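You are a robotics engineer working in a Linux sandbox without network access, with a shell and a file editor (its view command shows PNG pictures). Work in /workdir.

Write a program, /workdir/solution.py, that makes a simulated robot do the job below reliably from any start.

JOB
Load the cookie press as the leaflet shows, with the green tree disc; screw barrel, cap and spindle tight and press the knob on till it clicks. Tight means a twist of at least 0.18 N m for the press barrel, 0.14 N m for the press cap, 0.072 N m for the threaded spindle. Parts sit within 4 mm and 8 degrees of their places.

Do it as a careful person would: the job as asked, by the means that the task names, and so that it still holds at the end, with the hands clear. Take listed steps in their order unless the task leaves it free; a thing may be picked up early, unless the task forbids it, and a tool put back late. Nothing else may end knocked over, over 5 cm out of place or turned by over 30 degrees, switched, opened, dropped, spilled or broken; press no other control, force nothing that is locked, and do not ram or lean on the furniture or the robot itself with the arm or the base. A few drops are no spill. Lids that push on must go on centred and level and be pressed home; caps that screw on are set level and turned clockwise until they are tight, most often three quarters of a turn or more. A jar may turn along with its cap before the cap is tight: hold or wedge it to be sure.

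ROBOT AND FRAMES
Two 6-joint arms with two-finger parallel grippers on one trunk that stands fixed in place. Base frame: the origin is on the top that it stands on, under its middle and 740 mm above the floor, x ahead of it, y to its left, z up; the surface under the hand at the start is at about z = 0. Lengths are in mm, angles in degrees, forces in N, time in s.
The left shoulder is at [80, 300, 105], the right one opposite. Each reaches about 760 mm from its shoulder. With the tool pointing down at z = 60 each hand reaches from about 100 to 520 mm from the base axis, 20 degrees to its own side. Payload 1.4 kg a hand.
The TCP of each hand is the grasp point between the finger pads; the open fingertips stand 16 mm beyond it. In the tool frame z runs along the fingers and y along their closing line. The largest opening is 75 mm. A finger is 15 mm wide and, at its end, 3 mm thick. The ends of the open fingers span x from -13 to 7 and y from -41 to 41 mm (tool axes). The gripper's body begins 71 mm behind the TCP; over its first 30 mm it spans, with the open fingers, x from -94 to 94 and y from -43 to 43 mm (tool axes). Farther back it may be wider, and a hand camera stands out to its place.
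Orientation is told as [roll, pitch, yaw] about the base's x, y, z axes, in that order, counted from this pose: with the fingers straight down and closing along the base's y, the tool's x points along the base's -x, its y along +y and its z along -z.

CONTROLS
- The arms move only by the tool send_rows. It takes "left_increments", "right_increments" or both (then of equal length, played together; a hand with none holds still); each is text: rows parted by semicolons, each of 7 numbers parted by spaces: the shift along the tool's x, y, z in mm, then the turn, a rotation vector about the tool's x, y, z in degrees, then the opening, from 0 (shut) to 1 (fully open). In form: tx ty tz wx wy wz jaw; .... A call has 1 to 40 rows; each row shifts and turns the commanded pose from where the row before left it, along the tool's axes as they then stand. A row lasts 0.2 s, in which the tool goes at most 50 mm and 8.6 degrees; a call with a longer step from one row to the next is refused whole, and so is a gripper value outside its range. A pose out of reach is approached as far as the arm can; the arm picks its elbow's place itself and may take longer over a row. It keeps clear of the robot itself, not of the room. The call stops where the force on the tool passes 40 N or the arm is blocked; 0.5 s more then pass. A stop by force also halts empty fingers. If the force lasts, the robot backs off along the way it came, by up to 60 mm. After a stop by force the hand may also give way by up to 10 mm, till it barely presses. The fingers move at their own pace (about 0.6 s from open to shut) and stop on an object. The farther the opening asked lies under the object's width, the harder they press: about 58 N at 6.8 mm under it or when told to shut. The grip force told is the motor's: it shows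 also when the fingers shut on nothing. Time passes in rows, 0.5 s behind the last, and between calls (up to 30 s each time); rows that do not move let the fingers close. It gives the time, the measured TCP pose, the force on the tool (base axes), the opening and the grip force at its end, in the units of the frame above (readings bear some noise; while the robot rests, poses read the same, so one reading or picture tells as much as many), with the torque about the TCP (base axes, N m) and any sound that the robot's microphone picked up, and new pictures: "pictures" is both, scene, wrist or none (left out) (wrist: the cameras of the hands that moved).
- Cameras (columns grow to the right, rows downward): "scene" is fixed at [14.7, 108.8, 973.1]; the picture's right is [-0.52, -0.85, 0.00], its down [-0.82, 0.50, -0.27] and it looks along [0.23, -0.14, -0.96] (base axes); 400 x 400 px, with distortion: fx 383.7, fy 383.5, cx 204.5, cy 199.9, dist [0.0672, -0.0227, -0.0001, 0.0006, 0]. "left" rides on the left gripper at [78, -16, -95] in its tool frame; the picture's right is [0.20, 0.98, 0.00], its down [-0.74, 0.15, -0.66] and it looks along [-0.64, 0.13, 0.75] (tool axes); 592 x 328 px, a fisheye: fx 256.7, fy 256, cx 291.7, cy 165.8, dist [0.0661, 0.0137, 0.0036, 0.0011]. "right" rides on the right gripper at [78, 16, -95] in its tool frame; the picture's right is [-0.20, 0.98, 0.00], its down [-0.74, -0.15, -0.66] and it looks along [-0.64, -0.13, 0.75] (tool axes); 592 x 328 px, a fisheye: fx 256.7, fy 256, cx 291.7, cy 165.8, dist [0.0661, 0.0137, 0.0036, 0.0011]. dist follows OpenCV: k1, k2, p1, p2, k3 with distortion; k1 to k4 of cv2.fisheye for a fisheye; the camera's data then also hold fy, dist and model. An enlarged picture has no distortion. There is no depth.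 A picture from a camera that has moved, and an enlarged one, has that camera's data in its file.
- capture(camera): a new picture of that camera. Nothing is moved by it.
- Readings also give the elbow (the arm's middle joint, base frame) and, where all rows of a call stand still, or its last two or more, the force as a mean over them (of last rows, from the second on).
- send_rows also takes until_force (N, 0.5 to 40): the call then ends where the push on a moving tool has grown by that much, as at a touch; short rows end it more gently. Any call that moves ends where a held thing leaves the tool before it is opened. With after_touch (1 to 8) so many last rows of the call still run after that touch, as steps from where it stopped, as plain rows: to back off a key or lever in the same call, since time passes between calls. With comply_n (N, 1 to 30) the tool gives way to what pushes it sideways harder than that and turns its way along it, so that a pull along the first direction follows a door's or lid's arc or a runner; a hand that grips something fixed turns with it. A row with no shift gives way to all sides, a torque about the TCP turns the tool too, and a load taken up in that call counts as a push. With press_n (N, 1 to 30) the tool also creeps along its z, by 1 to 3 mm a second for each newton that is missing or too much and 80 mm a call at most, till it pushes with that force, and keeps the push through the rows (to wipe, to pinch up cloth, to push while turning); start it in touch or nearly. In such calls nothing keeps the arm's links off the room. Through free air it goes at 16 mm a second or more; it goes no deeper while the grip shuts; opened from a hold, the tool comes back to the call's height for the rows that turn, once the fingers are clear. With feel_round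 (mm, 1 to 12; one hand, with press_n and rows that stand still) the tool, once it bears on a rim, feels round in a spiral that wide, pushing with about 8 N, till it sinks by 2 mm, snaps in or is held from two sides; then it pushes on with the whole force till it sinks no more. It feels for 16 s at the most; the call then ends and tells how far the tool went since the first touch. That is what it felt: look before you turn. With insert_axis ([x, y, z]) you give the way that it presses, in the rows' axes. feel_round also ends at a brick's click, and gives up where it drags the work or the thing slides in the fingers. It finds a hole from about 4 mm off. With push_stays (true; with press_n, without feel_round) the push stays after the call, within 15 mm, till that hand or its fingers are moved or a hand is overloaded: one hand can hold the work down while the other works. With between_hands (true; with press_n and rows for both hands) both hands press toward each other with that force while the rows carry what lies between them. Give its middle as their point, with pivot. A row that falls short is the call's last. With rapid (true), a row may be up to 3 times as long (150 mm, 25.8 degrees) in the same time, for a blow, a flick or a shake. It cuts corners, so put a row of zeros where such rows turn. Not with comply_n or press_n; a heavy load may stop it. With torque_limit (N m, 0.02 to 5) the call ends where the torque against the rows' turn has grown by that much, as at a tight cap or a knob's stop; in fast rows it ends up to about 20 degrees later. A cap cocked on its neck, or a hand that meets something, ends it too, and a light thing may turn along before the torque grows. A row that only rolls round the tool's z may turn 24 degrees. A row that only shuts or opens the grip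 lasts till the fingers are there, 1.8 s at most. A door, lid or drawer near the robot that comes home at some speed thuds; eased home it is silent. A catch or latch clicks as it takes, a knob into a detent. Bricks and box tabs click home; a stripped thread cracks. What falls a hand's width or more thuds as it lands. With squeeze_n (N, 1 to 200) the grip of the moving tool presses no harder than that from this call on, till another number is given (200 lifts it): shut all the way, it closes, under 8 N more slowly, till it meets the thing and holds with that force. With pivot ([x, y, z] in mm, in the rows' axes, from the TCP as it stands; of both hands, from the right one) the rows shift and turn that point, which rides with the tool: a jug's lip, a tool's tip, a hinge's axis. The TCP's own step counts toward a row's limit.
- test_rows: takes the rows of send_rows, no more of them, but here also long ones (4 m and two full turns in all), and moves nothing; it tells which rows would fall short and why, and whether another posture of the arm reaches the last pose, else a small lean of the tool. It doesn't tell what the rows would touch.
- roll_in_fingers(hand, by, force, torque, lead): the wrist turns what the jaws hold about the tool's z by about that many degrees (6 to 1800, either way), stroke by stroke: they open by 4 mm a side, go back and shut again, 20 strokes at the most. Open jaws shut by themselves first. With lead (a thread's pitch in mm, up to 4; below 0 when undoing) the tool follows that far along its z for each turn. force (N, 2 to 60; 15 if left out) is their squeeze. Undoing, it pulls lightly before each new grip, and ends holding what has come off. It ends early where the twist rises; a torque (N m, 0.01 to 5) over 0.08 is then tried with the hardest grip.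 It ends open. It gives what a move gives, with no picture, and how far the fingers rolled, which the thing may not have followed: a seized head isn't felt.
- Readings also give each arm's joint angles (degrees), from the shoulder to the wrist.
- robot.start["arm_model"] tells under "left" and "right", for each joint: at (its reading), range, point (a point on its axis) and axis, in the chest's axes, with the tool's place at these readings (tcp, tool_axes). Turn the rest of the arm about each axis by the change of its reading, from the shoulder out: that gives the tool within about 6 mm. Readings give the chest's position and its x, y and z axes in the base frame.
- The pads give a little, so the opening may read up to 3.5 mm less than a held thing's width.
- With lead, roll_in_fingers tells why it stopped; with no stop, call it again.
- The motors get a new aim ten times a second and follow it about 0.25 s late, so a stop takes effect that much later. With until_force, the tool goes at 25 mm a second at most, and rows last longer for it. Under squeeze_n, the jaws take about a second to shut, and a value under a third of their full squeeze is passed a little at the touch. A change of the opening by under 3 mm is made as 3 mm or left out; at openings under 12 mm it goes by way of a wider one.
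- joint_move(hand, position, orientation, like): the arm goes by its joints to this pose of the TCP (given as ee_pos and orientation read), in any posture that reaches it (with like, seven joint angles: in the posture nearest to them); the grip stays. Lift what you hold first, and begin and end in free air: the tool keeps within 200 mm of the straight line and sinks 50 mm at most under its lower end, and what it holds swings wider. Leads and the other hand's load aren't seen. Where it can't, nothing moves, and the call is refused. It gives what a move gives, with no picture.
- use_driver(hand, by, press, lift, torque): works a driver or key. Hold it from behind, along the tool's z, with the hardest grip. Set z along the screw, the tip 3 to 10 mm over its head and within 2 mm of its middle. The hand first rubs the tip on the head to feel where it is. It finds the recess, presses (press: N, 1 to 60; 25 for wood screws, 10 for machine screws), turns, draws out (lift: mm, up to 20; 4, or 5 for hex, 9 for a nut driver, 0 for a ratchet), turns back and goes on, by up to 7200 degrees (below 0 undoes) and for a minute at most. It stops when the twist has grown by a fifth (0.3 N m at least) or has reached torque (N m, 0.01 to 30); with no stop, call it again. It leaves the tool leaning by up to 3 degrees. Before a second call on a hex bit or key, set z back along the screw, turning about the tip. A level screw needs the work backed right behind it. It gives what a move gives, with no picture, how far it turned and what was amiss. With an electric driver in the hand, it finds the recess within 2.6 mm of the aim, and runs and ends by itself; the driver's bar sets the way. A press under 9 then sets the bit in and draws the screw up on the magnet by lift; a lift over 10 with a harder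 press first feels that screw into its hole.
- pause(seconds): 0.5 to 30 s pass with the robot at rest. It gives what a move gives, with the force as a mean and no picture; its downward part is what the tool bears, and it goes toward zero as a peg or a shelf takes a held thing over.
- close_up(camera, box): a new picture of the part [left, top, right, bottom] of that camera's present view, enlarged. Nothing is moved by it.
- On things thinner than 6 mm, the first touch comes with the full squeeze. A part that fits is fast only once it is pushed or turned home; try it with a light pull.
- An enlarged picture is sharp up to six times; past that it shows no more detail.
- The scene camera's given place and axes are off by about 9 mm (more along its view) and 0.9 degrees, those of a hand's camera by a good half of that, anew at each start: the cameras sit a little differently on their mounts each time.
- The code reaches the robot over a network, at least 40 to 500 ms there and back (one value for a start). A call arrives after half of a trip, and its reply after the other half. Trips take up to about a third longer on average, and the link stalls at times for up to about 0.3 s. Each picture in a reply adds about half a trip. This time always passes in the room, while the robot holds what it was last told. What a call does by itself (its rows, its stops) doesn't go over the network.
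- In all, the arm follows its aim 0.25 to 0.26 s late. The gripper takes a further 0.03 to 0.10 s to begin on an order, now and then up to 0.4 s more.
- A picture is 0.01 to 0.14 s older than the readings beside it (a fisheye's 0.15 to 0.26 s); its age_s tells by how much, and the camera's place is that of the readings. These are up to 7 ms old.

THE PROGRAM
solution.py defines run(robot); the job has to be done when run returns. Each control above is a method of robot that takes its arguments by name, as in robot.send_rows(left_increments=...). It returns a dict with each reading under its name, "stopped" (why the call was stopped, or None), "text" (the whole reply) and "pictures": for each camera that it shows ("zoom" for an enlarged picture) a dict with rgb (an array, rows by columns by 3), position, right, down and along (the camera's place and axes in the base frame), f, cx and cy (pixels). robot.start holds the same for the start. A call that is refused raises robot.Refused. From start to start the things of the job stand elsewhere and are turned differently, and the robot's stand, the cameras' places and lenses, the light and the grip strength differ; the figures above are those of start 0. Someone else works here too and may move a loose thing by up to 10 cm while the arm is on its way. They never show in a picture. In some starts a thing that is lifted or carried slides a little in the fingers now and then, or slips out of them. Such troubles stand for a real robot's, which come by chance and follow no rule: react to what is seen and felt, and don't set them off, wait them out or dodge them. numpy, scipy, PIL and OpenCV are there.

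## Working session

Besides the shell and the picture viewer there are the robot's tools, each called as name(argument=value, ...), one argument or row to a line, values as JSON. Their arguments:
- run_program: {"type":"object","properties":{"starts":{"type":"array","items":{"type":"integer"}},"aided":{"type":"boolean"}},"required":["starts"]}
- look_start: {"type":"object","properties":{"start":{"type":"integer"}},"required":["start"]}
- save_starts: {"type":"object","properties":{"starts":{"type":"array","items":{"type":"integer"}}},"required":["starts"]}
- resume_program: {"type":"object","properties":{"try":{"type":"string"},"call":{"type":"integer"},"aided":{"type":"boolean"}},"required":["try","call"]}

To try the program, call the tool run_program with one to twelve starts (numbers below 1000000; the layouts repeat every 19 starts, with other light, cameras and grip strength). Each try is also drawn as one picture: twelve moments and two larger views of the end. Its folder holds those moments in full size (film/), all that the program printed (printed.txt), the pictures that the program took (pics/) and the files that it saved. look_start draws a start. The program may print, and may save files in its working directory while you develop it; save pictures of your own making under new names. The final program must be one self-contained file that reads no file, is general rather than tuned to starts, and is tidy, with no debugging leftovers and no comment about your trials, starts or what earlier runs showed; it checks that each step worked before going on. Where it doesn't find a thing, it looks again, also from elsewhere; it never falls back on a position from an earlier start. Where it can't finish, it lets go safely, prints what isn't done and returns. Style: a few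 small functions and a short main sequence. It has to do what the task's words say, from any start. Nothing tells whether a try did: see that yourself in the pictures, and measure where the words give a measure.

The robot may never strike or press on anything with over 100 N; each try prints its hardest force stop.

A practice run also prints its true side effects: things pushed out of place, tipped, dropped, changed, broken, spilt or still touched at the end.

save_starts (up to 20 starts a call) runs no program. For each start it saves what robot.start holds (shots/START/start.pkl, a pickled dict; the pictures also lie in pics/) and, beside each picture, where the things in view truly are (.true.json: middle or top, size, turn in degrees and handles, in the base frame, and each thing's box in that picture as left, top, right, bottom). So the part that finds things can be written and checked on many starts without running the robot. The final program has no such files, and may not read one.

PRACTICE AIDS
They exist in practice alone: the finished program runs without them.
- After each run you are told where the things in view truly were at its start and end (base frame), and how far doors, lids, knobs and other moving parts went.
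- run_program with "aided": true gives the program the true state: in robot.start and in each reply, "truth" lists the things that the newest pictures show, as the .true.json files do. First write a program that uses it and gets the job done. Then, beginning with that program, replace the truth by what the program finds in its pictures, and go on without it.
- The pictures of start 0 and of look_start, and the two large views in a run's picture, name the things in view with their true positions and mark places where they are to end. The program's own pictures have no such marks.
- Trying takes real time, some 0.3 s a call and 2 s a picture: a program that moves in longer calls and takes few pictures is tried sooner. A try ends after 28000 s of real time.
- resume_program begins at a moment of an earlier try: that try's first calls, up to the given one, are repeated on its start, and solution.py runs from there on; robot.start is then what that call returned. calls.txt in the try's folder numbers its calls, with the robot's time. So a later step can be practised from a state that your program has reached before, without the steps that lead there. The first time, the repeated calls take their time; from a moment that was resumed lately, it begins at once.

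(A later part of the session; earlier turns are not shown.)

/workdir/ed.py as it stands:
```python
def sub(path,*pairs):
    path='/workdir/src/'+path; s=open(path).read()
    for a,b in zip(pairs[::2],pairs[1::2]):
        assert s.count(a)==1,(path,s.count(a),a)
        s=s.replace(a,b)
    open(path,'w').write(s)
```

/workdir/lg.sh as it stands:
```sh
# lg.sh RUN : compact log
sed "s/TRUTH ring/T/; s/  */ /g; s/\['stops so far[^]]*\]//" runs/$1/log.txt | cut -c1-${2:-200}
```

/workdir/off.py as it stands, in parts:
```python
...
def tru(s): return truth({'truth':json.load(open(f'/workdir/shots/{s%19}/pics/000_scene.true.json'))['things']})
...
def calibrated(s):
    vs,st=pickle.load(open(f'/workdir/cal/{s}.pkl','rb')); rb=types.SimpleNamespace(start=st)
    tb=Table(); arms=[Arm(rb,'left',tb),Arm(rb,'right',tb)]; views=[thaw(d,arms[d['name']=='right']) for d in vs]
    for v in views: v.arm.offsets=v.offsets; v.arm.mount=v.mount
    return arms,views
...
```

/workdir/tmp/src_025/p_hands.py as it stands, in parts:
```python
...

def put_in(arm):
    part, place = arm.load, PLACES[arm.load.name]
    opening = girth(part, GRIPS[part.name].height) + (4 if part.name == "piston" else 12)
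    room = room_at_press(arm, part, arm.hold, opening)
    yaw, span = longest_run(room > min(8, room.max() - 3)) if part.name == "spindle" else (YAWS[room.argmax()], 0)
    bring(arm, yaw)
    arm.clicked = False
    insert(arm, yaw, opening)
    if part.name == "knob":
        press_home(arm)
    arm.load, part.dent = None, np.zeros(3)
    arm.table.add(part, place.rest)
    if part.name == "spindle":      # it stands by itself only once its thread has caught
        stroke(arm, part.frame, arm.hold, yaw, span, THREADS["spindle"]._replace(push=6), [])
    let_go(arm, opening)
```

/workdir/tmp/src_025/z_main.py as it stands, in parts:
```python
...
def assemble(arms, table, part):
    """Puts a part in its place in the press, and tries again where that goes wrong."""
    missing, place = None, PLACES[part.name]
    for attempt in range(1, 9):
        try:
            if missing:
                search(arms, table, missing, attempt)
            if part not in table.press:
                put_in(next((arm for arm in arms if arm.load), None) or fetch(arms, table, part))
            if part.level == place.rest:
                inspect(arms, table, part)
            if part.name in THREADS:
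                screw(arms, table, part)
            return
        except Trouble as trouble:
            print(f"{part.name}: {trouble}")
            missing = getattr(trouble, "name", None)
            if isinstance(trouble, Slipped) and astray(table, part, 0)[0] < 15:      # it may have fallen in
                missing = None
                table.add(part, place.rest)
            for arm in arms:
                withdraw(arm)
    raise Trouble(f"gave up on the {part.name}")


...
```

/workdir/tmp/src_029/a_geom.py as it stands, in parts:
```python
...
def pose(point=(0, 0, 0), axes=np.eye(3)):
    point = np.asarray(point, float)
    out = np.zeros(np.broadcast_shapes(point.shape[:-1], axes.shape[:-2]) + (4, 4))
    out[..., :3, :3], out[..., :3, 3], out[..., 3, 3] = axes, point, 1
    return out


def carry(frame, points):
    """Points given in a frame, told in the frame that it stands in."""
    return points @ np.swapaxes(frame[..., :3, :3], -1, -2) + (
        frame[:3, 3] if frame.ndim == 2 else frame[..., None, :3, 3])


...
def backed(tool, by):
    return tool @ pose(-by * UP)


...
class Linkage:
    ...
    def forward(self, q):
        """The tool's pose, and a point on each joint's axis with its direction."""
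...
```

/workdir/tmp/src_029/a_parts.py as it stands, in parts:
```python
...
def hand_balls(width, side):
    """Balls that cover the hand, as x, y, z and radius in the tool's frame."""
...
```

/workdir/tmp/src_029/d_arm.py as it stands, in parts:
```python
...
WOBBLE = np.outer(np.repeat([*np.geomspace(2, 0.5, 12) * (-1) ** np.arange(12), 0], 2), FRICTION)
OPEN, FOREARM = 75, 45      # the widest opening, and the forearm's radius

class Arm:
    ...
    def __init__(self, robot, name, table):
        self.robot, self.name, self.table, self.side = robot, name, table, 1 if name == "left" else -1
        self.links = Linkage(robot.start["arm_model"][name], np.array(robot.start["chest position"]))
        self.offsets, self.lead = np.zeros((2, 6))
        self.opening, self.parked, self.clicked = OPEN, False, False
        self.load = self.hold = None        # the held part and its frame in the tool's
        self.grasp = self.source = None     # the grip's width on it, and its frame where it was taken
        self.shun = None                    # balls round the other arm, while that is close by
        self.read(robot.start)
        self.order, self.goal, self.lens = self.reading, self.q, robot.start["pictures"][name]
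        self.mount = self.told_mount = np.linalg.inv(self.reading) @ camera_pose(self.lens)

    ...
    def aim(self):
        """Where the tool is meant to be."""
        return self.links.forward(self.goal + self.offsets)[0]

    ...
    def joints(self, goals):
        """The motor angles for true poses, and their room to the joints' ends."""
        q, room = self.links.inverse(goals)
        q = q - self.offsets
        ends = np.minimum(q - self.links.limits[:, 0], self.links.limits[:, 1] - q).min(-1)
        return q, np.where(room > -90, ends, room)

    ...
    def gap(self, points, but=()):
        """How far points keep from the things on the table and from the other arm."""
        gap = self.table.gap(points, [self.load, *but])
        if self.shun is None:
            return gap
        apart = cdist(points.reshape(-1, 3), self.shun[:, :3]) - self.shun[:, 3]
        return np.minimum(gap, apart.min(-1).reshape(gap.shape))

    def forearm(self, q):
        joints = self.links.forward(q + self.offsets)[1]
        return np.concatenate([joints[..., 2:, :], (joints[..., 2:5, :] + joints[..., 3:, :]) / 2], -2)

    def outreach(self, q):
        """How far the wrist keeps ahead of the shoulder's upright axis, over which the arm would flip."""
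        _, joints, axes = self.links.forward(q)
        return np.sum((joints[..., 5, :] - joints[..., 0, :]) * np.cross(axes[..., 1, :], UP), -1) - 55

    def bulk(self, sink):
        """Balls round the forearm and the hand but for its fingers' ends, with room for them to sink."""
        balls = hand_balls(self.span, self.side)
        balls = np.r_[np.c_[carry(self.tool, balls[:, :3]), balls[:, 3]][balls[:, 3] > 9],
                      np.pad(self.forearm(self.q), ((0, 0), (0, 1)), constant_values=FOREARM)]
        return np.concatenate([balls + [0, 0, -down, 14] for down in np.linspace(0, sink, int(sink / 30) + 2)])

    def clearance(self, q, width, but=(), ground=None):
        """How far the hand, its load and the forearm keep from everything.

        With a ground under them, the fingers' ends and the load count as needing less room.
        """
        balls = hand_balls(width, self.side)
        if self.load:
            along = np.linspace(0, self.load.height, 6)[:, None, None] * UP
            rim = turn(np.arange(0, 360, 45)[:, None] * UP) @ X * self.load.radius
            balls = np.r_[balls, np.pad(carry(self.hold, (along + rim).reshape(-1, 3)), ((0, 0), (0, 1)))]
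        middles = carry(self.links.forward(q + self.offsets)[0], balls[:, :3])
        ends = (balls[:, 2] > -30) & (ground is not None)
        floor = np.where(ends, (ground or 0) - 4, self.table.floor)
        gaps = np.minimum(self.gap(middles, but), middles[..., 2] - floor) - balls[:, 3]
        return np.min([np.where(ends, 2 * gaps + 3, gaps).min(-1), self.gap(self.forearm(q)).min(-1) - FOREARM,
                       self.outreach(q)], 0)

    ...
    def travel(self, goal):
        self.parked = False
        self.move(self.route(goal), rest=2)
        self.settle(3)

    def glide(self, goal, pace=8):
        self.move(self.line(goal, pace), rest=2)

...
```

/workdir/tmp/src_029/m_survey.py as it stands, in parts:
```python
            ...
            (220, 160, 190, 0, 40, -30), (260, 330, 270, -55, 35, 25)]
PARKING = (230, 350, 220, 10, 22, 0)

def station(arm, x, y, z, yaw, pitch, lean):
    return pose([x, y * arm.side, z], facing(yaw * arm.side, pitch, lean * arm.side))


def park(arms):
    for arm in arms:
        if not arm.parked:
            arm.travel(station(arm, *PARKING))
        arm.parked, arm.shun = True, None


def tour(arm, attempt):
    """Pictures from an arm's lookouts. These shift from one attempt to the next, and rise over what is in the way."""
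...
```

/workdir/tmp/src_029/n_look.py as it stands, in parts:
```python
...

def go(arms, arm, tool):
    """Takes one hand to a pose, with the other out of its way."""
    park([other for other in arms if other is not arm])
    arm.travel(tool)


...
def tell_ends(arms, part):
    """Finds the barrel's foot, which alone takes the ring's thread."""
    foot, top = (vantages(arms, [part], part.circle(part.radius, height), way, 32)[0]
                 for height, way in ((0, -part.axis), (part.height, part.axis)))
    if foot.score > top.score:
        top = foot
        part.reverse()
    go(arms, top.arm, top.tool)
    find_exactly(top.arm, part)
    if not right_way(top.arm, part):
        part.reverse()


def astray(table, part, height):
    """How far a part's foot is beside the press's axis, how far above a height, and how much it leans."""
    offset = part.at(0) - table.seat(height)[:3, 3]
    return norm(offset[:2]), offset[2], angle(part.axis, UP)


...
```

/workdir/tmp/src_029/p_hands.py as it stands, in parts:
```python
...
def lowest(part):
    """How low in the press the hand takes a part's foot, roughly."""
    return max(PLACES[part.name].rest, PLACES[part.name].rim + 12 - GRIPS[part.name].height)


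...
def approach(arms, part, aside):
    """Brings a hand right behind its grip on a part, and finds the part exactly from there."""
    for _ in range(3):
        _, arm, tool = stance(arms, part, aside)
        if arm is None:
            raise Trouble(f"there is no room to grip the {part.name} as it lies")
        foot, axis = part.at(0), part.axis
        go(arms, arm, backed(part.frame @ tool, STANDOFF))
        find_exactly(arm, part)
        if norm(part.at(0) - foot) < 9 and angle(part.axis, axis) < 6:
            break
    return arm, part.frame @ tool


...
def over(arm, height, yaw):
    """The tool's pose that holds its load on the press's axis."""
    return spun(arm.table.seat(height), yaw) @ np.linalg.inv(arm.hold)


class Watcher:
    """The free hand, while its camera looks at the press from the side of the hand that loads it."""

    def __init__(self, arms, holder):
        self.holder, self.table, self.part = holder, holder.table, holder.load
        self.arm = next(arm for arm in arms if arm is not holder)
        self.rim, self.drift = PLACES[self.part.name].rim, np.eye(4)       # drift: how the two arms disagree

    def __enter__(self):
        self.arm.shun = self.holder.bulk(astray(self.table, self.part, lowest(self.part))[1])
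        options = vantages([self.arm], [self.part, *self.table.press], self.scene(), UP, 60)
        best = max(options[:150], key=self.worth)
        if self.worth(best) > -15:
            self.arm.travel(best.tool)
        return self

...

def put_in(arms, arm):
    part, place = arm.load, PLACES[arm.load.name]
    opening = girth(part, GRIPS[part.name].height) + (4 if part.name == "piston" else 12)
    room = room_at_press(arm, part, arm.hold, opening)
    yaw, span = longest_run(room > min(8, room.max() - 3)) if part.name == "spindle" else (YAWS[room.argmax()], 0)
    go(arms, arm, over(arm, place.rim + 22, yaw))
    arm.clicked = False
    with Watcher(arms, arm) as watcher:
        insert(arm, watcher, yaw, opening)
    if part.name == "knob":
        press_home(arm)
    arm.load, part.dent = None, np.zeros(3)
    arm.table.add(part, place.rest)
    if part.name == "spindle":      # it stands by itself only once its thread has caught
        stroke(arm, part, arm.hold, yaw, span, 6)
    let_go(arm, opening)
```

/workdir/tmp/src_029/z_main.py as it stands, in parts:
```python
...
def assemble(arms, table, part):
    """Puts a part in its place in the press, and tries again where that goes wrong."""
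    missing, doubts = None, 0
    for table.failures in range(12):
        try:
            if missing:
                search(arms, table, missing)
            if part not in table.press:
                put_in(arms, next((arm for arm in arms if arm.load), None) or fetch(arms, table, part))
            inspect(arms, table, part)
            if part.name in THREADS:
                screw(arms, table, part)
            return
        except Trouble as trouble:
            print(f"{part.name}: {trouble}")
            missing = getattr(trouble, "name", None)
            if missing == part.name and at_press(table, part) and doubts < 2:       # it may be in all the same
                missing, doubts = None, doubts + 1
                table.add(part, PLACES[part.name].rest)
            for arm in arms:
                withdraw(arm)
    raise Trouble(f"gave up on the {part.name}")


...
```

```bash
cd /workdir; for s in 38 41 43 45; do echo "== $s"; sh lg.sh 029_start$s 150 | grep -E "^!!|MOVED|>> search|>> assemble|FAILED" | uniq | head -32 | cut -c1-150; done
```

```text
== 38
>> assemble 39 DISC cpu 56
 fit f052_005_disc register FAILED [0.25, 0.25] at [191.9 -51.6 46.7] moved [0. 0. 0.] tilt 0.3 by 0.0 | T [-3. 0. 46.] t1 y-57
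 fit f067_017_disc register FAILED [0.26, 0.26] at [192.6 -53.6 32.8] moved [0. 0. 0.] tilt 0.6 by 0.0 | T [ 0. -2. 31.] t1 y-57
>> assemble 78 BARREL cpu 72
** MOVED barrel 92 [272.0, -5.0, 65.0] [273.0, -6.0, 36.0] 87
>> assemble 203 DOUGH cpu 105
 fit f280_126_ring find_press FAILED [0.19, 0.21] at [187.8 -50.2 1. ] moved [0. 0. 0.] tilt 0.0 by 0.0 | T [186. -52. 11.] t0 y-149
 fit f303_150_ring find_press FAILED [0.2, 0.24] at [188.2 -47.1 3. ] moved [0. 0. 0.] tilt 0.0 by 0.0 | T [186. -52. 11.] t0 y-149
 fit f344_188_dough measure_load FAILED [0.25, 0.28] at [186.6 -45.9 65.9] moved [0. 0. 0.] tilt 2.5 by 0.0 | T [-2. -1. 99.] t1 y136
 fit f344_189_dough measure_load FAILED [0.13, 0.28] at [178.5 -25.1 74.6] moved [0. 0. 0.] tilt 22.5 by 0.0 | T [-2. -1. 99.] t1 y136
 fit f344_190_dough measure_load FAILED [0.12, 0.28] at [195.2 -68.2 65.4] moved [0. 0. 0.] tilt 17.6 by 0.0 | T [-2. -1. 99.] t1 y136
 fit f344_191_dough measure_load FAILED [0.15, 0.19] at [172. -8.3 90.4] moved [0. 0. 0.] tilt 42.5 by 0.0 | T [-2. -1. 99.] t1 y136
 fit f344_192_dough measure_load FAILED [0.13, 0.16] at [203.3 -89.4 73. ] moved [0. 0. 0.] tilt 37.5 by 0.0 | T [-2. -1. 99.] t1 y136
!! dough: the dough doesn't show in the fingers
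 fit f352_195_dough register FAILED [0.27, 0.28] at [185.1 -49.2 144. ] moved [0. 0. 0.] tilt 0.9 by 0.0 | T [ -4. -3. 178.] t1 y136
 fit f362_203_dough register FAILED [0.26, 0.28] at [187. -43.7 128.4] moved [0. 0. 0.] tilt 0.7 by 0.0 | T [ -2. 2. 162.] t2 y137
 fit f373_215_dough register FAILED [0.19, 0.24] at [188.8 -43.4 68.6] moved [0. 0. 0.] tilt 1.3 by 0.0 | T [ -1. 1. 101.] t2 y137
>> assemble 379 PISTON cpu 246
** MOVED piston 391 [202.0, -168.0, 20.0] [201.0, -168.0, 69.0] 0
 fit f411_234_piston register FAILED [0.24, 0.21] at [190.4 -55.2 108.9] moved [0. 0. 0.] tilt 1.0 by 0.0 | T [ -1. -1. 117.] t1 y115
 fit f414_238_piston register FAILED [0.06, 0.06] at [191.2 -54.3 95.6] moved [0. 0. 0.] tilt 0.8 by 0.0 | T [ -1. -1. 105.] t1 y115
>> assemble 419 CAP cpu 274
!! cap: the cap doesn't get tight
>> assemble 522 SPINDLE cpu 313
>> assemble 805 KNOB cpu 376
 fit f809_352_knob find_near FAILED [0.1, 0.17] at [ 144.7 -250.7 11.2] moved [0. 0. 0.] tilt 18.1 by 0.0 | T [ 133. -273. 15.] t13 y-52
 fit f809_353_knob find_near FAILED [0.15, 0.2] at [ 144.5 -254.3 11.9] moved [0. 0. 0.] tilt 27.6 by 0.0 | T [ 133. -273. 15.] t13 y-52
 fit f809_354_knob find_near FAILED [0.12, 0.16] at [ 147.5 -252.4 12.8] moved [0. 0. 0.] tilt 37.1 by 0.0 | T [ 133. -273. 15.] t13 y-52
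 fit f809_355_knob find_near FAILED [0.16, 0.17] at [ 147.5 -248.9 12.8] moved [0. 0. 0.] tilt 36.5 by 0.0 | T [ 133. -273. 15.] t13 y-52
 fit f809_356_knob find_near FAILED [0.11, 0.4] at [ 144.5 -247.1 11.8] moved [0. 0. 0.] tilt 25.9 by 0.0 | T [ 133. -273. 15.] t13 y-52
 fit f809_357_knob find_near FAILED [0.1, 0.21] at [ 141.5 -248.9 10.8] moved [0. 0. 0.] tilt 8.7 by 0.0 | T [ 133. -273. 15.] t13 y-52
 fit f809_358_knob find_near FAILED [0.1, 0.23] at [ 141.5 -252.5 10.9] moved [0. 0. 0.] tilt 11.0 by 0.0 | T [ 133. -273. 15.] t13 y-52
== 41
>> assemble 38 DISC cpu 44
** MOVED disc 83 [255.0, -37.0, 31.0] [257.0, -38.0, 11.0] 0
>> assemble 86 BARREL cpu 64
 fit f091_033_barrel find_near FAILED [0.28, 0.28] at [313.3 40.4 34.4] moved [0. 0. 0.] tilt 91.1 by 0.0 | T [325. 91. 31.] t90 y163
 fit f091_034_barrel find_near FAILED [0.23, 0.25] at [314.3 43.1 16.4] moved [0. 0. 0.] tilt 71.1 by 0.0 | T [325. 91. 31.] t90 y163
 fit f091_035_barrel find_near FAILED [0.14, 0.28] at [299.9 48.9 25.5] moved [0. 0. 0.] tilt 81.3 by 0.0 | T [325. 91. 31.] t90 y163
 fit f091_036_barrel find_near FAILED [0.13, 0.26] at [300.1 49.2 43.4] moved [0. 0. 0.] tilt 100.9 by 0.0 | T [325. 91. 31.] t90 y163
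 fit f091_037_barrel find_near FAILED [0.18, 0.26] at [314.7 43.7 52.3] moved [0. 0. 0.] tilt 111.1 by 0.0 | T [325. 91. 31.] t90 y163
 fit f091_038_barrel find_near FAILED [0.15, 0.28] at [329. 37.9 43.3] moved [0. 0. 0.] tilt 100.8 by 0.0 | T [325. 91. 31.] t90 y163
 fit f091_039_barrel find_near FAILED [0.14, 0.28] at [328.8 37.6 25.3] moved [0. 0. 0.] tilt 81.1 by 0.0 | T [325. 91. 31.] t90 y163
!! barrel: the barrel is not where it should be
>> search 92 barrel
>> assemble 231 DOUGH cpu 130
** MOVED dough 242 [459.0, 193.0, 19.0] [454.0, 195.0, 56.0] 109
 fit f263_091_dough register FAILED [0.17, 0.21] at [257.1 -55. 109.8] moved [0. 0. 0.] tilt 2.9 by 0.0 | T [ -3. -3. 146.] t175 y27
 fit f266_094_dough measure_load FAILED [0.26, 0.28] at [258. -55.9 59.8] moved [0. 0. 0.] tilt 2.9 by 0.0 | T [-2. -3. 97.] t175 y27
 fit f266_095_dough measure_load FAILED [0.2, 0.24] at [282.3 -55.7 63.3] moved [0. 0. 0.] tilt 17.2 by 0.0 | T [-2. -3. 97.] t175 y27
 fit f266_096_dough measure_load FAILED [0.18, 0.18] at [234.1 -56.3 64.9] moved [0. 0. 0.] tilt 22.8 by 0.0 | T [-2. -3. 97.] t175 y27
 fit f266_097_dough measure_load FAILED [0.15, 0.22] at [303.9 -55.8 74.9] moved [0. 0. 0.] tilt 37.2 by 0.0 | T [-2. -3. 97.] t175 y27
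 fit f266_098_dough measure_load FAILED [0.18, 0.2] at [213.3 -56.9 77.8] moved [0. 0. 0.] tilt 42.8 by 0.0 | T [-2. -3. 97.] t175 y27
!! dough: the dough doesn't show in the fingers
>> assemble 303 PISTON cpu 177
 fit f330_140_piston register FAILED [0.11, 0.04] at [261.5 -51.7 91.3] moved [0. 0. 0.] tilt 1.7 by 0.0 | T [ 0. 1. 103.] t3 y-151
>> assemble 336 CAP cpu 201
!! cap: the cap doesn't get tight
>> assemble 426 SPINDLE cpu 234
>> assemble 678 KNOB cpu 306
** MOVED knob 689 [211.0, -252.0, 19.0] [213.0, -251.0, 67.0] 0
!! The press is loaded, tight and has its knob on.
== 43
>> assemble 36 DISC cpu 46
** MOVED piston 45 [190.0, -100.0, 19.0] [206.0, -175.0, 19.0] 0
>> assemble 67 BARREL cpu 62
** MOVED barrel 81 [311.0, 373.0, 66.0] [311.0, 373.0, 34.0] 91
>> assemble 183 DOUGH cpu 94
>> assemble 215 PISTON cpu 115
 fit f219_077_piston find_near FAILED [0.11, 0.11] at [ 175.9 -101.9 11.4] moved [0. 0. 0.] tilt 0.7 by 0.0 | T [ 206. -175. 19.] t0 y-89
 fit f219_078_piston find_near FAILED [0.1, 0.11] at [ 176. -105.8 12. ] moved [0. 0. 0.] tilt 19.3 by 0.0 | T [ 206. -175. 19.] t0 y-89
 fit f219_079_piston find_near FAILED [0.1, 0.13] at [ 179.4 -103.9 12. ] moved [0. 0. 0.] tilt 19.4 by 0.0 | T [ 206. -175. 19.] t0 y-89
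 fit f219_080_piston find_near FAILED [0.12, 0.12] at [179.4 -99.9 12.1] moved [0. 0. 0.] tilt 20.1 by 0.0 | T [ 206. -175. 19.] t0 y-89
 fit f219_081_piston find_near FAILED [0.1, 0.13] at [176. -98. 12.1] moved [0. 0. 0.] tilt 20.7 by 0.0 | T [ 206. -175. 19.] t0 y-89
 fit f219_082_piston find_near FAILED [0.11, 0.13] at [172.5 -99.9 12.1] moved [0. 0. 0.] tilt 20.6 by 0.0 | T [ 206. -175. 19.] t0 y-89
 fit f219_083_piston find_near FAILED [0.1, 0.12] at [ 172.5 -103.9 12. ] moved [0. 0. 0.] tilt 19.9 by 0.0 | T [ 206. -175. 19.] t0 y-89
!! piston: the piston is not where it should be
>> search 220 piston
** MOVED piston 264 [205.0, -175.0, 20.0] [205.0, -175.0, 69.0] 0
 fit f277_096_piston register FAILED [0.26, 0.23] at [195.6 19.4 108.2] moved [0. 0. 0.] tilt 0.4 by 0.0 | T [ 0. -1. 116.] t1 y-132
 fit f280_099_piston measure_load FAILED [0.28, 0.28] at [195.7 19.6 96.6] moved [0. 0. 0.] tilt 0.4 by 0.0 | T [ 0. -1. 104.] t1 y-133
 fit f280_100_piston measure_load FAILED [0.16, 0.22] at [193.3 14.2 98.6] moved [0. 0. 0.] tilt 20.2 by 0.0 | T [ 0. -1. 104.] t1 y-133
 fit f280_101_piston measure_load FAILED [0.23, 0.28] at [198.2 25.3 96.9] moved [0. 0. 0.] tilt 19.8 by 0.0 | T [ 0. -1. 104.] t1 y-133
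 fit f280_102_piston measure_load FAILED [0.17, 0.28] at [191.3 9.7 102.4] moved [0. 0. 0.] tilt 40.2 by 0.0 | T [ 0. -1. 104.] t1 y-133
 fit f280_103_piston measure_load FAILED [0.1, 0.13] at [200.5 30.5 99.2] moved [0. 0. 0.] tilt 39.8 by 0.0 | T [ 0. -1. 104.] t1 y-133
!! piston: the piston doesn't show in the fingers
 fit f303_121_piston measure_load FAILED [0.25, 0.26] at [196.1 21.1 92.8] moved [0. 0. 0.] tilt 0.3 by 0.0 | T [ 0. 0. 102.] t1 y-134
 fit f303_122_piston measure_load FAILED [0.18, 0.23] at [193.5 15.2 94.4] moved [0. 0. 0.] tilt 20.0 by 0.0 | T [ 0. 0. 102.] t1 y-134
 fit f303_123_piston measure_load FAILED [0.22, 0.26] at [198.7 27.1 93.5] moved [0. 0. 0.] tilt 20.0 by 0.0 | T [ 0. 0. 102.] t1 y-134
 fit f303_124_piston measure_load FAILED [0.15, 0.2] at [191.3 10.2 98. ] moved [0. 0. 0.] tilt 40.0 by 0.0 | T [ 0. 0. 102.] t1 y-134
 fit f303_125_piston measure_load FAILED [0.14, 0.13] at [201.2 32.5 96.5] moved [0. 0. 0.] tilt 40.0 by 0.0 | T [ 0. 0. 102.] t1 y-134
!! piston: the piston doesn't show in the fingers
 fit f321_140_piston register FAILED [0.04, 0.04] at [197.3 23. 92. ] moved [0. 0. 0.] tilt 1.2 by 0.0 | T [ 0. 0. 102.] t1 y-134
>> assemble 326 CAP cpu 212
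!! cap: the cap doesn't get tight
== 45
>> assemble 36 DISC cpu 55
>> assemble 61 BARREL cpu 63
** MOVED barrel 74 [388.0, 244.0, 66.0] [388.0, 244.0, 35.0] 90
!! barrel: the barrel is not where it should be
>> search 95 barrel
** MOVED barrel 144 [323.0, -80.0, 69.0] [323.0, -79.0, 35.0] 90
!! barrel: the barrel is not where it should be
>> search 162 barrel
>> assemble 297 DOUGH cpu 179
>> assemble 329 PISTON cpu 202
 fit f369_104_piston register FAILED [0.14, 0.17] at [228.6 -94.8 88.4] moved [0. 0. 0.] tilt 1.8 by 0.0 | T [ -1. 0. 101.] t1 y41
>> assemble 374 CAP cpu 239
!! cap: the cap is not where it should be
>> search 384 cap
** MOVED cap 422 [306.0, -189.0, 21.0] [301.0, -233.0, 21.0] 0
 fit f423_109_cap find_near FAILED [0.15, 0.17] at [ 304.4 -190.8 7.4] moved [0. 0. 0.] tilt 0.6 by 0.0 | T [ 301. -233. 21.] t0 y-37
 fit f423_110_cap find_near FAILED [0.14, 0.14] at [ 304.4 -195.3 8.2] moved [0. 0. 0.] tilt 19.6 by 0.0 | T [ 301. -233. 21.] t0 y-37
 fit f423_111_cap find_near FAILED [0.15, 0.15] at [ 308.2 -193.1 8.2] moved [0. 0. 0.] tilt 20.1 by 0.0 | T [ 301. -233. 21.] t0 y-37
 fit f423_112_cap find_near FAILED [0.15, 0.15] at [ 308.2 -188.6 8.3] moved [0. 0. 0.] tilt 20.6 by 0.0 | T [ 301. -233. 21.] t0 y-37
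 fit f423_113_cap find_near FAILED [0.16, 0.15] at [ 304.4 -186.4 8.2] moved [0. 0. 0.] tilt 20.4 by 0.0 | T [ 301. -233. 21.] t0 y-37
 fit f423_114_cap find_near FAILED [0.13, 0.17] at [ 300.5 -188.6 8.2] moved [0. 0. 0.] tilt 19.9 by 0.0 | T [ 301. -233. 21.] t0 y-37
 fit f423_115_cap find_near FAILED [0.16, 0.17] at [ 300.5 -193.1 8.2] moved [0. 0. 0.] tilt 19.4 by 0.0 | T [ 301. -233. 21.] t0 y-37
!! cap: the cap is not where it should be
>> search 424 cap
>> assemble 544 SPINDLE cpu 312
>> assemble 789 KNOB cpu 368
** MOVED knob 802 [254.0, -272.0, 19.0] [253.0, -272.0, 69.0] 0
!! The press is loaded, tight and has its knob on.
```

```bash
cd /workdir; sh lg.sh 029_start38 400 | grep -E "<< chart" | grep -o -E "knob \[[^]]*\] t[0-9]*"; python - <<'E'
from off import *
T=tru(0); print({k:(v['centre'],v['tilt']) for k,v in T.items()})
E
sh lg.sh 029_start38 150 | awk '/>> assemble.*KNOB/{p=1} p' | grep -v -E "^ #|FAILED|<< find" | head -14;  sh lg.sh 029_start38 130 | awk '/>> assemble.*DOUGH/{p=1} />> assemble.*PISTON/{p=0} p' | grep -E "<< look|stance|watcher|take" | sed 's/drift \[[^]]*\]//; s/<< look//' | head -40
```

```text
knob [ 141. -250. 21.] t18
knob [ 132. -274. 18.] t14
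{'ring': ([188.0, -46.0, 11.0], 0), 'disc': ([187.0, 185.0, 23.0], 0), 'dough': ([274.0, 195.0, 47.0], 0), 'piston': ([202.0, -168.0, 19.0], 0), 'barrel': ([382.0, 75.0, 24.0], 90), 'cap': ([303.0, -167.0, 21.0], 0), 'spindle': ([290.0, -250.0, 62.0], 0), 'knob': ([141.0, -249.0, 18.0], 21), 'parts board': ([240.0, -200.0, 18.0], 0), 'disc board': ([242.0, 182.0, 11.0], 0), 'star disc': ([190.0, 247.0, 23.0], 0), 'cross disc': ([183.0, 123.0, 23.0], 0), 'leaflet': ([498.0, -2.0, 133.0], 0), 'chip cookie': ([807.0, -150.0, 119.0], 0)}
>> assemble 805 KNOB cpu 376
<< stance left score 5.1 pitch -45 aside False
!! knob: the knob is not where it should be
>> withdraw 809 left
>> withdraw 810 right
>> search 810 knob
<< chart ring [158. -90. 13.] t0 disc [158. -90. 14.] t0 barrel [158. -90. 67.] t0 dough [158. -90. 54.] t0 piston [158. -90. 105.] t0 cap [158. -90. 
<< stance none score 0 pitch - aside False
!! knob: there is no room to grip the knob as it lies
>> withdraw 847 left
>> withdraw 847 right
<< stance none score 0 pitch - aside False
!! knob: there is no room to grip the knob as it lies
>> withdraw 847 left
<< stance left score 15.5 pitch 28 aside False
<< take left w 32.8 | T [271. 196. 94.] t1 y-150
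<< watcher right dist 289 slant 65 ease 15 side 18
 True est [ -2.7 3.7 138.2]  | T [ -4. 2. 178.] t1 y133
 True est [ 1.2 -0.4 122.3]  | T [ -1. 0. 163.] t2 y133
 True est [ -1.2 -1.6 124.5]  | T [ -2. 0. 164.] t3 y133
 True est [ 5. -0.1 123.9]  | T [ 1. 0. 165.] t4 y133
 True est [ 3.7 1. 121.6]  | T [ 0. -1. 163.] t2 y133
 True est [ 0.7 -3.9 126.8]  | T [ -1. -4. 167.] t3 y134
 True est [ 2.1 1. 121.5]  | T [ -1. -1. 163.] t1 y133
 True est [ 1.9 2.9 110.2]  | T [ -1. 0. 146.] t1 y133
 True est [ 2.1 -0.6 122.8]  | T [ -1. -3. 164.] t1 y133
 True est [ 2.2 -0.8 123. ]  | T [ -1. -3. 164.] t1 y133
 True est [ 2.1 0.9 122.5]  | T [ -1. -2. 164.] t1 y134
 True est [ 2.2 -0.3 123.1]  | T [ -1. -3. 164.] t1 y134
 True est [ 1.6 0.3 121.5]  | T [ -2. -2. 163.] t1 y134
 True est [ -0.3 0.4 124.8]  | T [ -3. -2. 166.] t1 y134
 False est [ -1.2 1.1 110.1]  | T [ -3. -2. 145.] t0 y134
 True est [ 1. -2. 124.4]  | T [ -2. -4. 165.] t1 y134
 True est [ -0.6 -2.7 125.5]  | T [ -2. -4. 166.] t1 y134
 True est [ 1.9 -0.3 122.2]  | T [ -1. -1. 163.] t2 y134
 True est [ 1.5 -1.7 123.7]  | T [ -2. -3. 165.] t2 y135
 True est [ 0. -0.3 122.6]  | T [ -1. -1. 162.] t2 y135
 False est [ -1. 1.8 109. ]  | T [ -2. 0. 145.] t1 y135
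 True est [ 0.9 -0.8 123.2]  | T [ -1. -2. 164.] t1 y135
 True est [ 2.2 -0.2 122.9]  | T [ -1. -2. 164.] t1 y135
 True est [ 0.8 -1.1 123.2]  | T [ -2. -3. 164.] t1 y136
 True est [ 1.3 1.2 120.3]  | T [ -1. -1. 162.] t1 y136
 True est [ 2. -1.1 125.9]  | T [ -1. -3. 167.] t1 y136
 True est [ -0.3 1.6 121.3]  | T [ -4. -1. 163.] t1 y136
 True est [ -0.4 1.3 121.5]  | T [ -4. -1. 163.] t1 y136
 True est [ 1.7 1.2 122.4]  | T [ -2. -2. 164.] t1 y136
 True est [ 0.7 3.5 107. ]  | T [ -3. -1. 146.] t1 y136
<< watcher right dist 247 slant 84 ease 21 side 17
 True est [ -2. -1.1 138.4]  | T [ -4. -3. 178.] t1 y136
 True est [ 1.9 -0.5 121.9]  | T [ -1. 0. 162.] t2 y137
 True est [ 0.7 3.2 122.3]  | T [ -2. 2. 162.] t2 y137
 True est [ 0.6 0.5 121.4]  | T [ -1. 0. 161.] t2 y137
 True est [ 0.1 1.4 104.1]  | T [ -2. 1. 144.] t2 y137
 True est [-0. 3.2 60.8]  | T [ -1. 1. 101.] t2 y137
```

View /workdir/runs/029_start38/film.png

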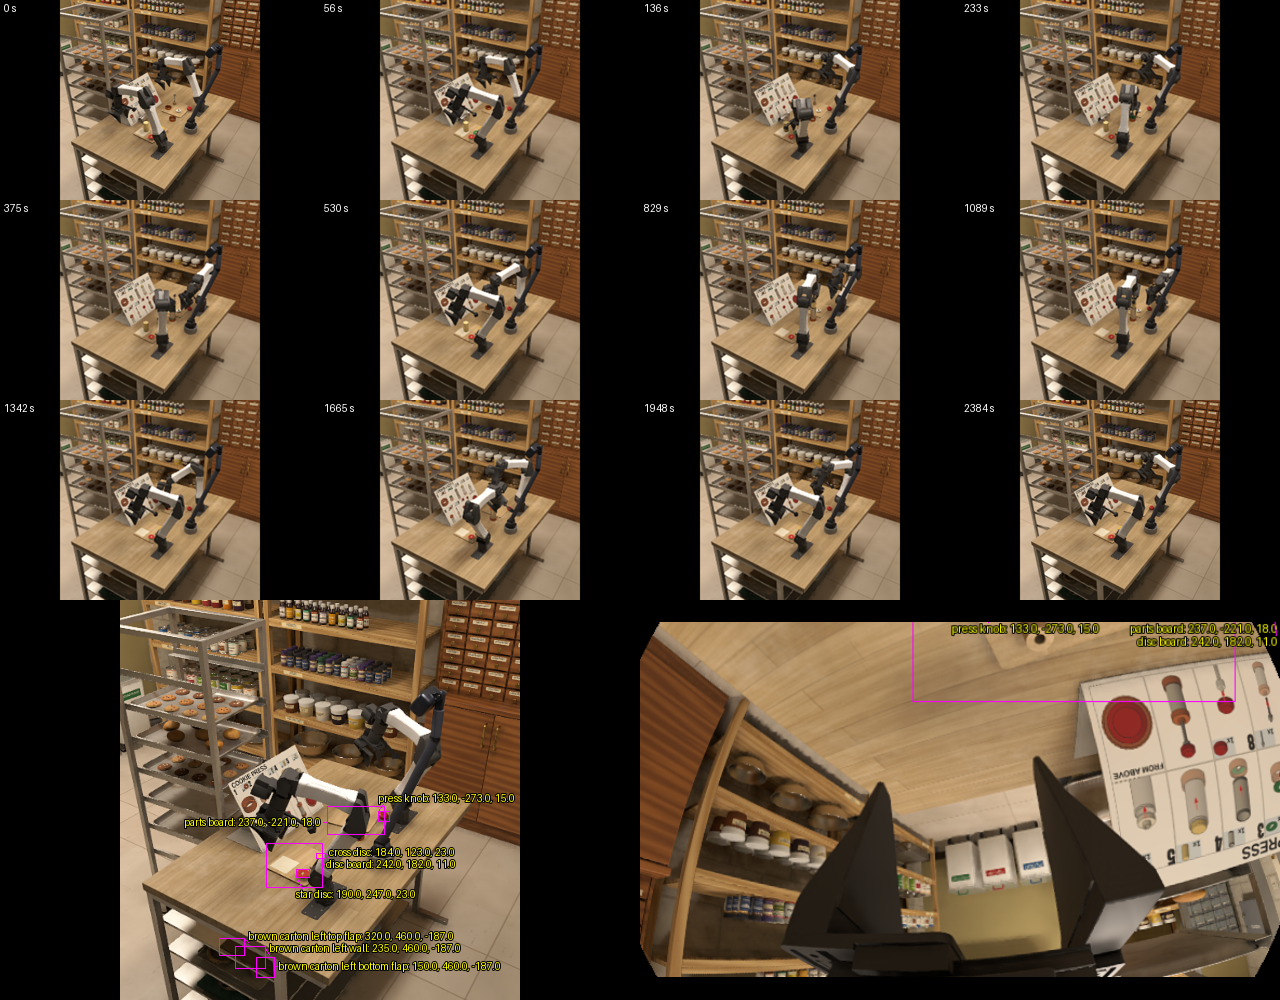

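```bash
cd /workdir; cat > t_park.py <<'E'
from off import *
arms,_=calibrated(0); a=arms[1]; print(a.links.limits.T)
for P in [(230,350,220,10,22,0),(190,430,250,50,25,0),(200,450,280,50,35,0),(180,460,260,60,30,0),(220,440,300,45,40,0)]:
    q,room=a.joints(station(a,*P)); print(P,np.round(q),room,a.outreach(q)); print(np.round(a.links.forward(q)[1][1:]).tolist())
for s in range(19):
    T=tru(s); print(s,*[f"{k[:4]}{v['centre'][0]:.0f},{v['centre'][1]:.0f}" for k,v in T.items() if k in SECTIONS and (abs(v['centre'][1])>330 or (v['centre'][0]<200 and abs(v['centre'][1])>200))],end=' | ')
E
python t_park.py
```

```text
[[-148.  -88.    2.  -88.    2. -118.]
 [ 173.  118.  175.   88.  178.  118.]]
(230, 350, 220, 10, 22, 0) [-16. -27. 102.  81.  86.  -8.] 6.824711176355123 111.97605189198151
[[79.0, -305.0, 105.0], [-35.0, -273.0, 341.0], [179.0, -334.0, 460.0], [242.0, -353.0, 407.0], [221.0, -344.0, 359.0]]
(190, 430, 250, 50, 25, 0) [-43. -25.  94.  84.  92.   4.] 3.693966601980833 111.15832435936278
[[75.0, -313.0, 105.0], [-7.0, -238.0, 345.0], [147.0, -380.0, 487.0], [196.0, -426.0, 438.0], [181.0, -414.0, 389.0]]
(200, 450, 280, 50, 35, 0) [-45. -26.  91.  79.  92.   2.] 8.608244822371105 108.56240141162078
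[[74.0, -314.0, 105.0], [-9.0, -232.0, 342.0], [131.0, -369.0, 502.0], [184.0, -422.0, 466.0], [176.0, -415.0, 414.0]]
(180, 460, 260, 60, 30, 0) [-50. -25.  93.  81.  94.   6.] 7.351852093877753 115.43145778548495
[[73.0, -315.0, 105.0], [1.0, -230.0, 344.0], [133.0, -387.0, 490.0], [180.0, -442.0, 447.0], [168.0, -432.0, 397.0]]
(220, 440, 300, 45, 40, 0) [-38. -26.  88.  78.  93.   3.] 10.191154042499491 104.44956591876678
[[76.0, -312.0, 105.0], [-17.0, -240.0, 341.0], [129.0, -354.0, 512.0], [191.0, -402.0, 483.0], [184.0, -400.0, 430.0]]
0 knob141,-249 | 1 spin344,-347 knob258,-345 | 2 | 3 | 4 | 5 disc185,210 | 6 | 7 | 8 | 9 disc179,210 | 10 knob197,-299 | 11 | 12 | 13 knob187,-227 | 14 disc185,210 | 15 knob198,-280 | 16 | 17 disc193,235 | 18 pist162,-238 knob190,-300 | 
```

```bash
cd /workdir; cat ed.py; python - <<'E'
from ed import sub
sub('d_arm.py',
'''        self.shun = None                    # balls round the other arm, while that is close by
''','''        self.shun = np.zeros((0, 4))        # balls round the other arm
''',
'''        gap = self.table.gap(points, [self.load, *but])
        if self.shun is None:
            return gap
        apart = cdist(points.reshape(-1, 3), self.shun[:, :3]) - self.shun[:, 3]
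        return np.minimum(gap, apart.min(-1).reshape(gap.shape))
''','''        gap, middles = self.table.gap(points, [self.load, *but]), self.shun[:, :3]
        near = np.all((points > middles.min(0) - 130) & (points < middles.max(0) + 130), -1)
        gap[near] = np.minimum(gap[near], (cdist(points[near], middles) - self.shun[:, 3]).min(-1))
        return gap
''',
'''    def forearm(self, q):
        joints = self.links.forward(q + self.offsets)[1]
        return np.concatenate([joints[..., 2:, :], (joints[..., 2:5, :] + joints[..., 3:, :]) / 2], -2)
''','''    def limbs(self, q, first=2):
        """The joints from the elbow or another one on, and points between them."""
        joints = self.links.forward(q + self.offsets)[1][..., first:, :]
        inner, outer = joints[..., :-1, :], joints[..., 1:, :]
        return np.concatenate([joints, (2 * inner + outer) / 3, (inner + 2 * outer) / 3], -2)
''',
'''    def bulk(self, sink):
        """Balls round the forearm and the hand but for its fingers' ends, with room for them to sink."""
        balls = hand_balls(self.span, self.side)
        balls = np.r_[np.c_[carry(self.tool, balls[:, :3]), balls[:, 3]][balls[:, 3] > 9],
                      np.pad(self.forearm(self.q), ((0, 0), (0, 1)), constant_values=FOREARM)]
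        return np.concatenate([balls + [0, 0, -down, 14] for down in np.linspace(0, sink, int(sink / 30) + 2)])
''','''    def bulk(self, q, sink=0):
        """Balls round the arm in a posture, but for its fingers' ends, with room for it to sink."""
        balls, tool = hand_balls(self.span, self.side), self.links.forward(q + self.offsets)[0]
        balls = np.r_[np.c_[carry(tool, balls[:, :3]), balls[:, 3]][balls[:, 3] > 9],
                      np.pad(self.limbs(q, 1), ((0, 0), (0, 1)), constant_values=LIMB)]
        return np.concatenate([balls + [0, 0, -down, 14] for down in np.linspace(0, sink, int(sink / 30 + 1.9))])
''',
"self.gap(self.forearm(q)).min(-1) - FOREARM,","self.gap(self.limbs(q)).min(-1) - LIMB,",
"OPEN, FOREARM = 75, 45      # the widest opening, and the forearm's radius","OPEN, LIMB = 75, 45         # the widest opening, and the radius of an arm",
"        self.shun = np.zeros((0, 4))        # balls round the other arm\n","        self.other = self.shun = None       # the other arm, and balls round where it is or will be\n")
sub('m_survey.py',
"PARKING = (230, 350, 220, 10, 22, 0)","PARKING = (200, 450, 280, 50, 35, 0)",
'''    for arm in arms:
        if not arm.parked:
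            arm.travel(station(arm, *PARKING))
        arm.parked, arm.shun = True, None
''','''    """Takes arms out of the way. Each plans its next move as if the other were parked too."""
    for arm in arms:
        if not arm.parked:
            arm.shun = arm.other.bulk(arm.other.q)
            arm.travel(station(arm, *PARKING))
        arm.parked, arm.shun = True, arm.other.bulk(arm.other.joints(station(arm.other, *PARKING))[0])
''',
'''    for arm in arms:
        arm.glide(pose([-10, 0, 150 - arm.aim[2, 3]]) @ arm.aim, 12)
        views += tour(arm, 0)
''','''    for arm, other in itertools.permutations(arms):
        arm.other, arm.shun = other, other.bulk(other.q)
        arm.glide(pose([-10, 0, 150 - arm.aim[2, 3]]) @ arm.aim, 12)
        views += tour(arm, 0)
''')
sub('p_hands.py',
"self.arm.shun = self.holder.bulk(astray(self.table, self.part, lowest(self.part))[1])","self.arm.shun = self.holder.bulk(self.holder.q, astray(self.table, self.part, lowest(self.part))[1])",
'''    def __init__(self, arms, holder):
        self.holder, self.table, self.part = holder, holder.table, holder.load
        self.arm = next(arm for arm in arms if arm is not holder)
''','''    def __init__(self, holder):
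        self.holder, self.arm, self.table, self.part = holder, holder.other, holder.table, holder.load
''',
"with Watcher(arms, arm) as watcher:","with Watcher(arm) as watcher:")
sub('n_look.py',
'''def go(arms, arm, tool):
    """Takes one hand to a pose, with the other out of its way."""
    park([other for other in arms if other is not arm])
''','''def go(arm, tool):
    """Takes one hand to a pose, with the other out of its way."""
    park([arm.other])
''',"go(arms, top.arm","go(top.arm","go(arms, arm, tool)","go(arm, tool)")
sub('p_hands.py',"go(arms, arm, backed(part","go(arm, backed(part","go(arms, arm, over(","go(arm, over(","def put_in(arms, arm):","def put_in(arm):")
sub('q_screw.py',"go(arms, arm, backed(","go(arm, backed(")
sub('z_main.py',"put_in(arms, next(","put_in(next(")
E
grep -n "put_in" harness.py dry.py; cat src/z_main.py | grep -n "park"
```

```text
def sub(path,*pairs):
    path='/workdir/src/'+path; s=open(path).read()
    for a,b in zip(pairs[::2],pairs[1::2]):
        assert s.count(a)==1,(path,s.count(a),a)
        s=s.replace(a,b)
    open(path,'w').write(s)
harness.py:57:    wrap('put_in',lambda arms,a:a.load.name+' '+a.name)
5:    if arm.parked:
22:        park([arm])
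```

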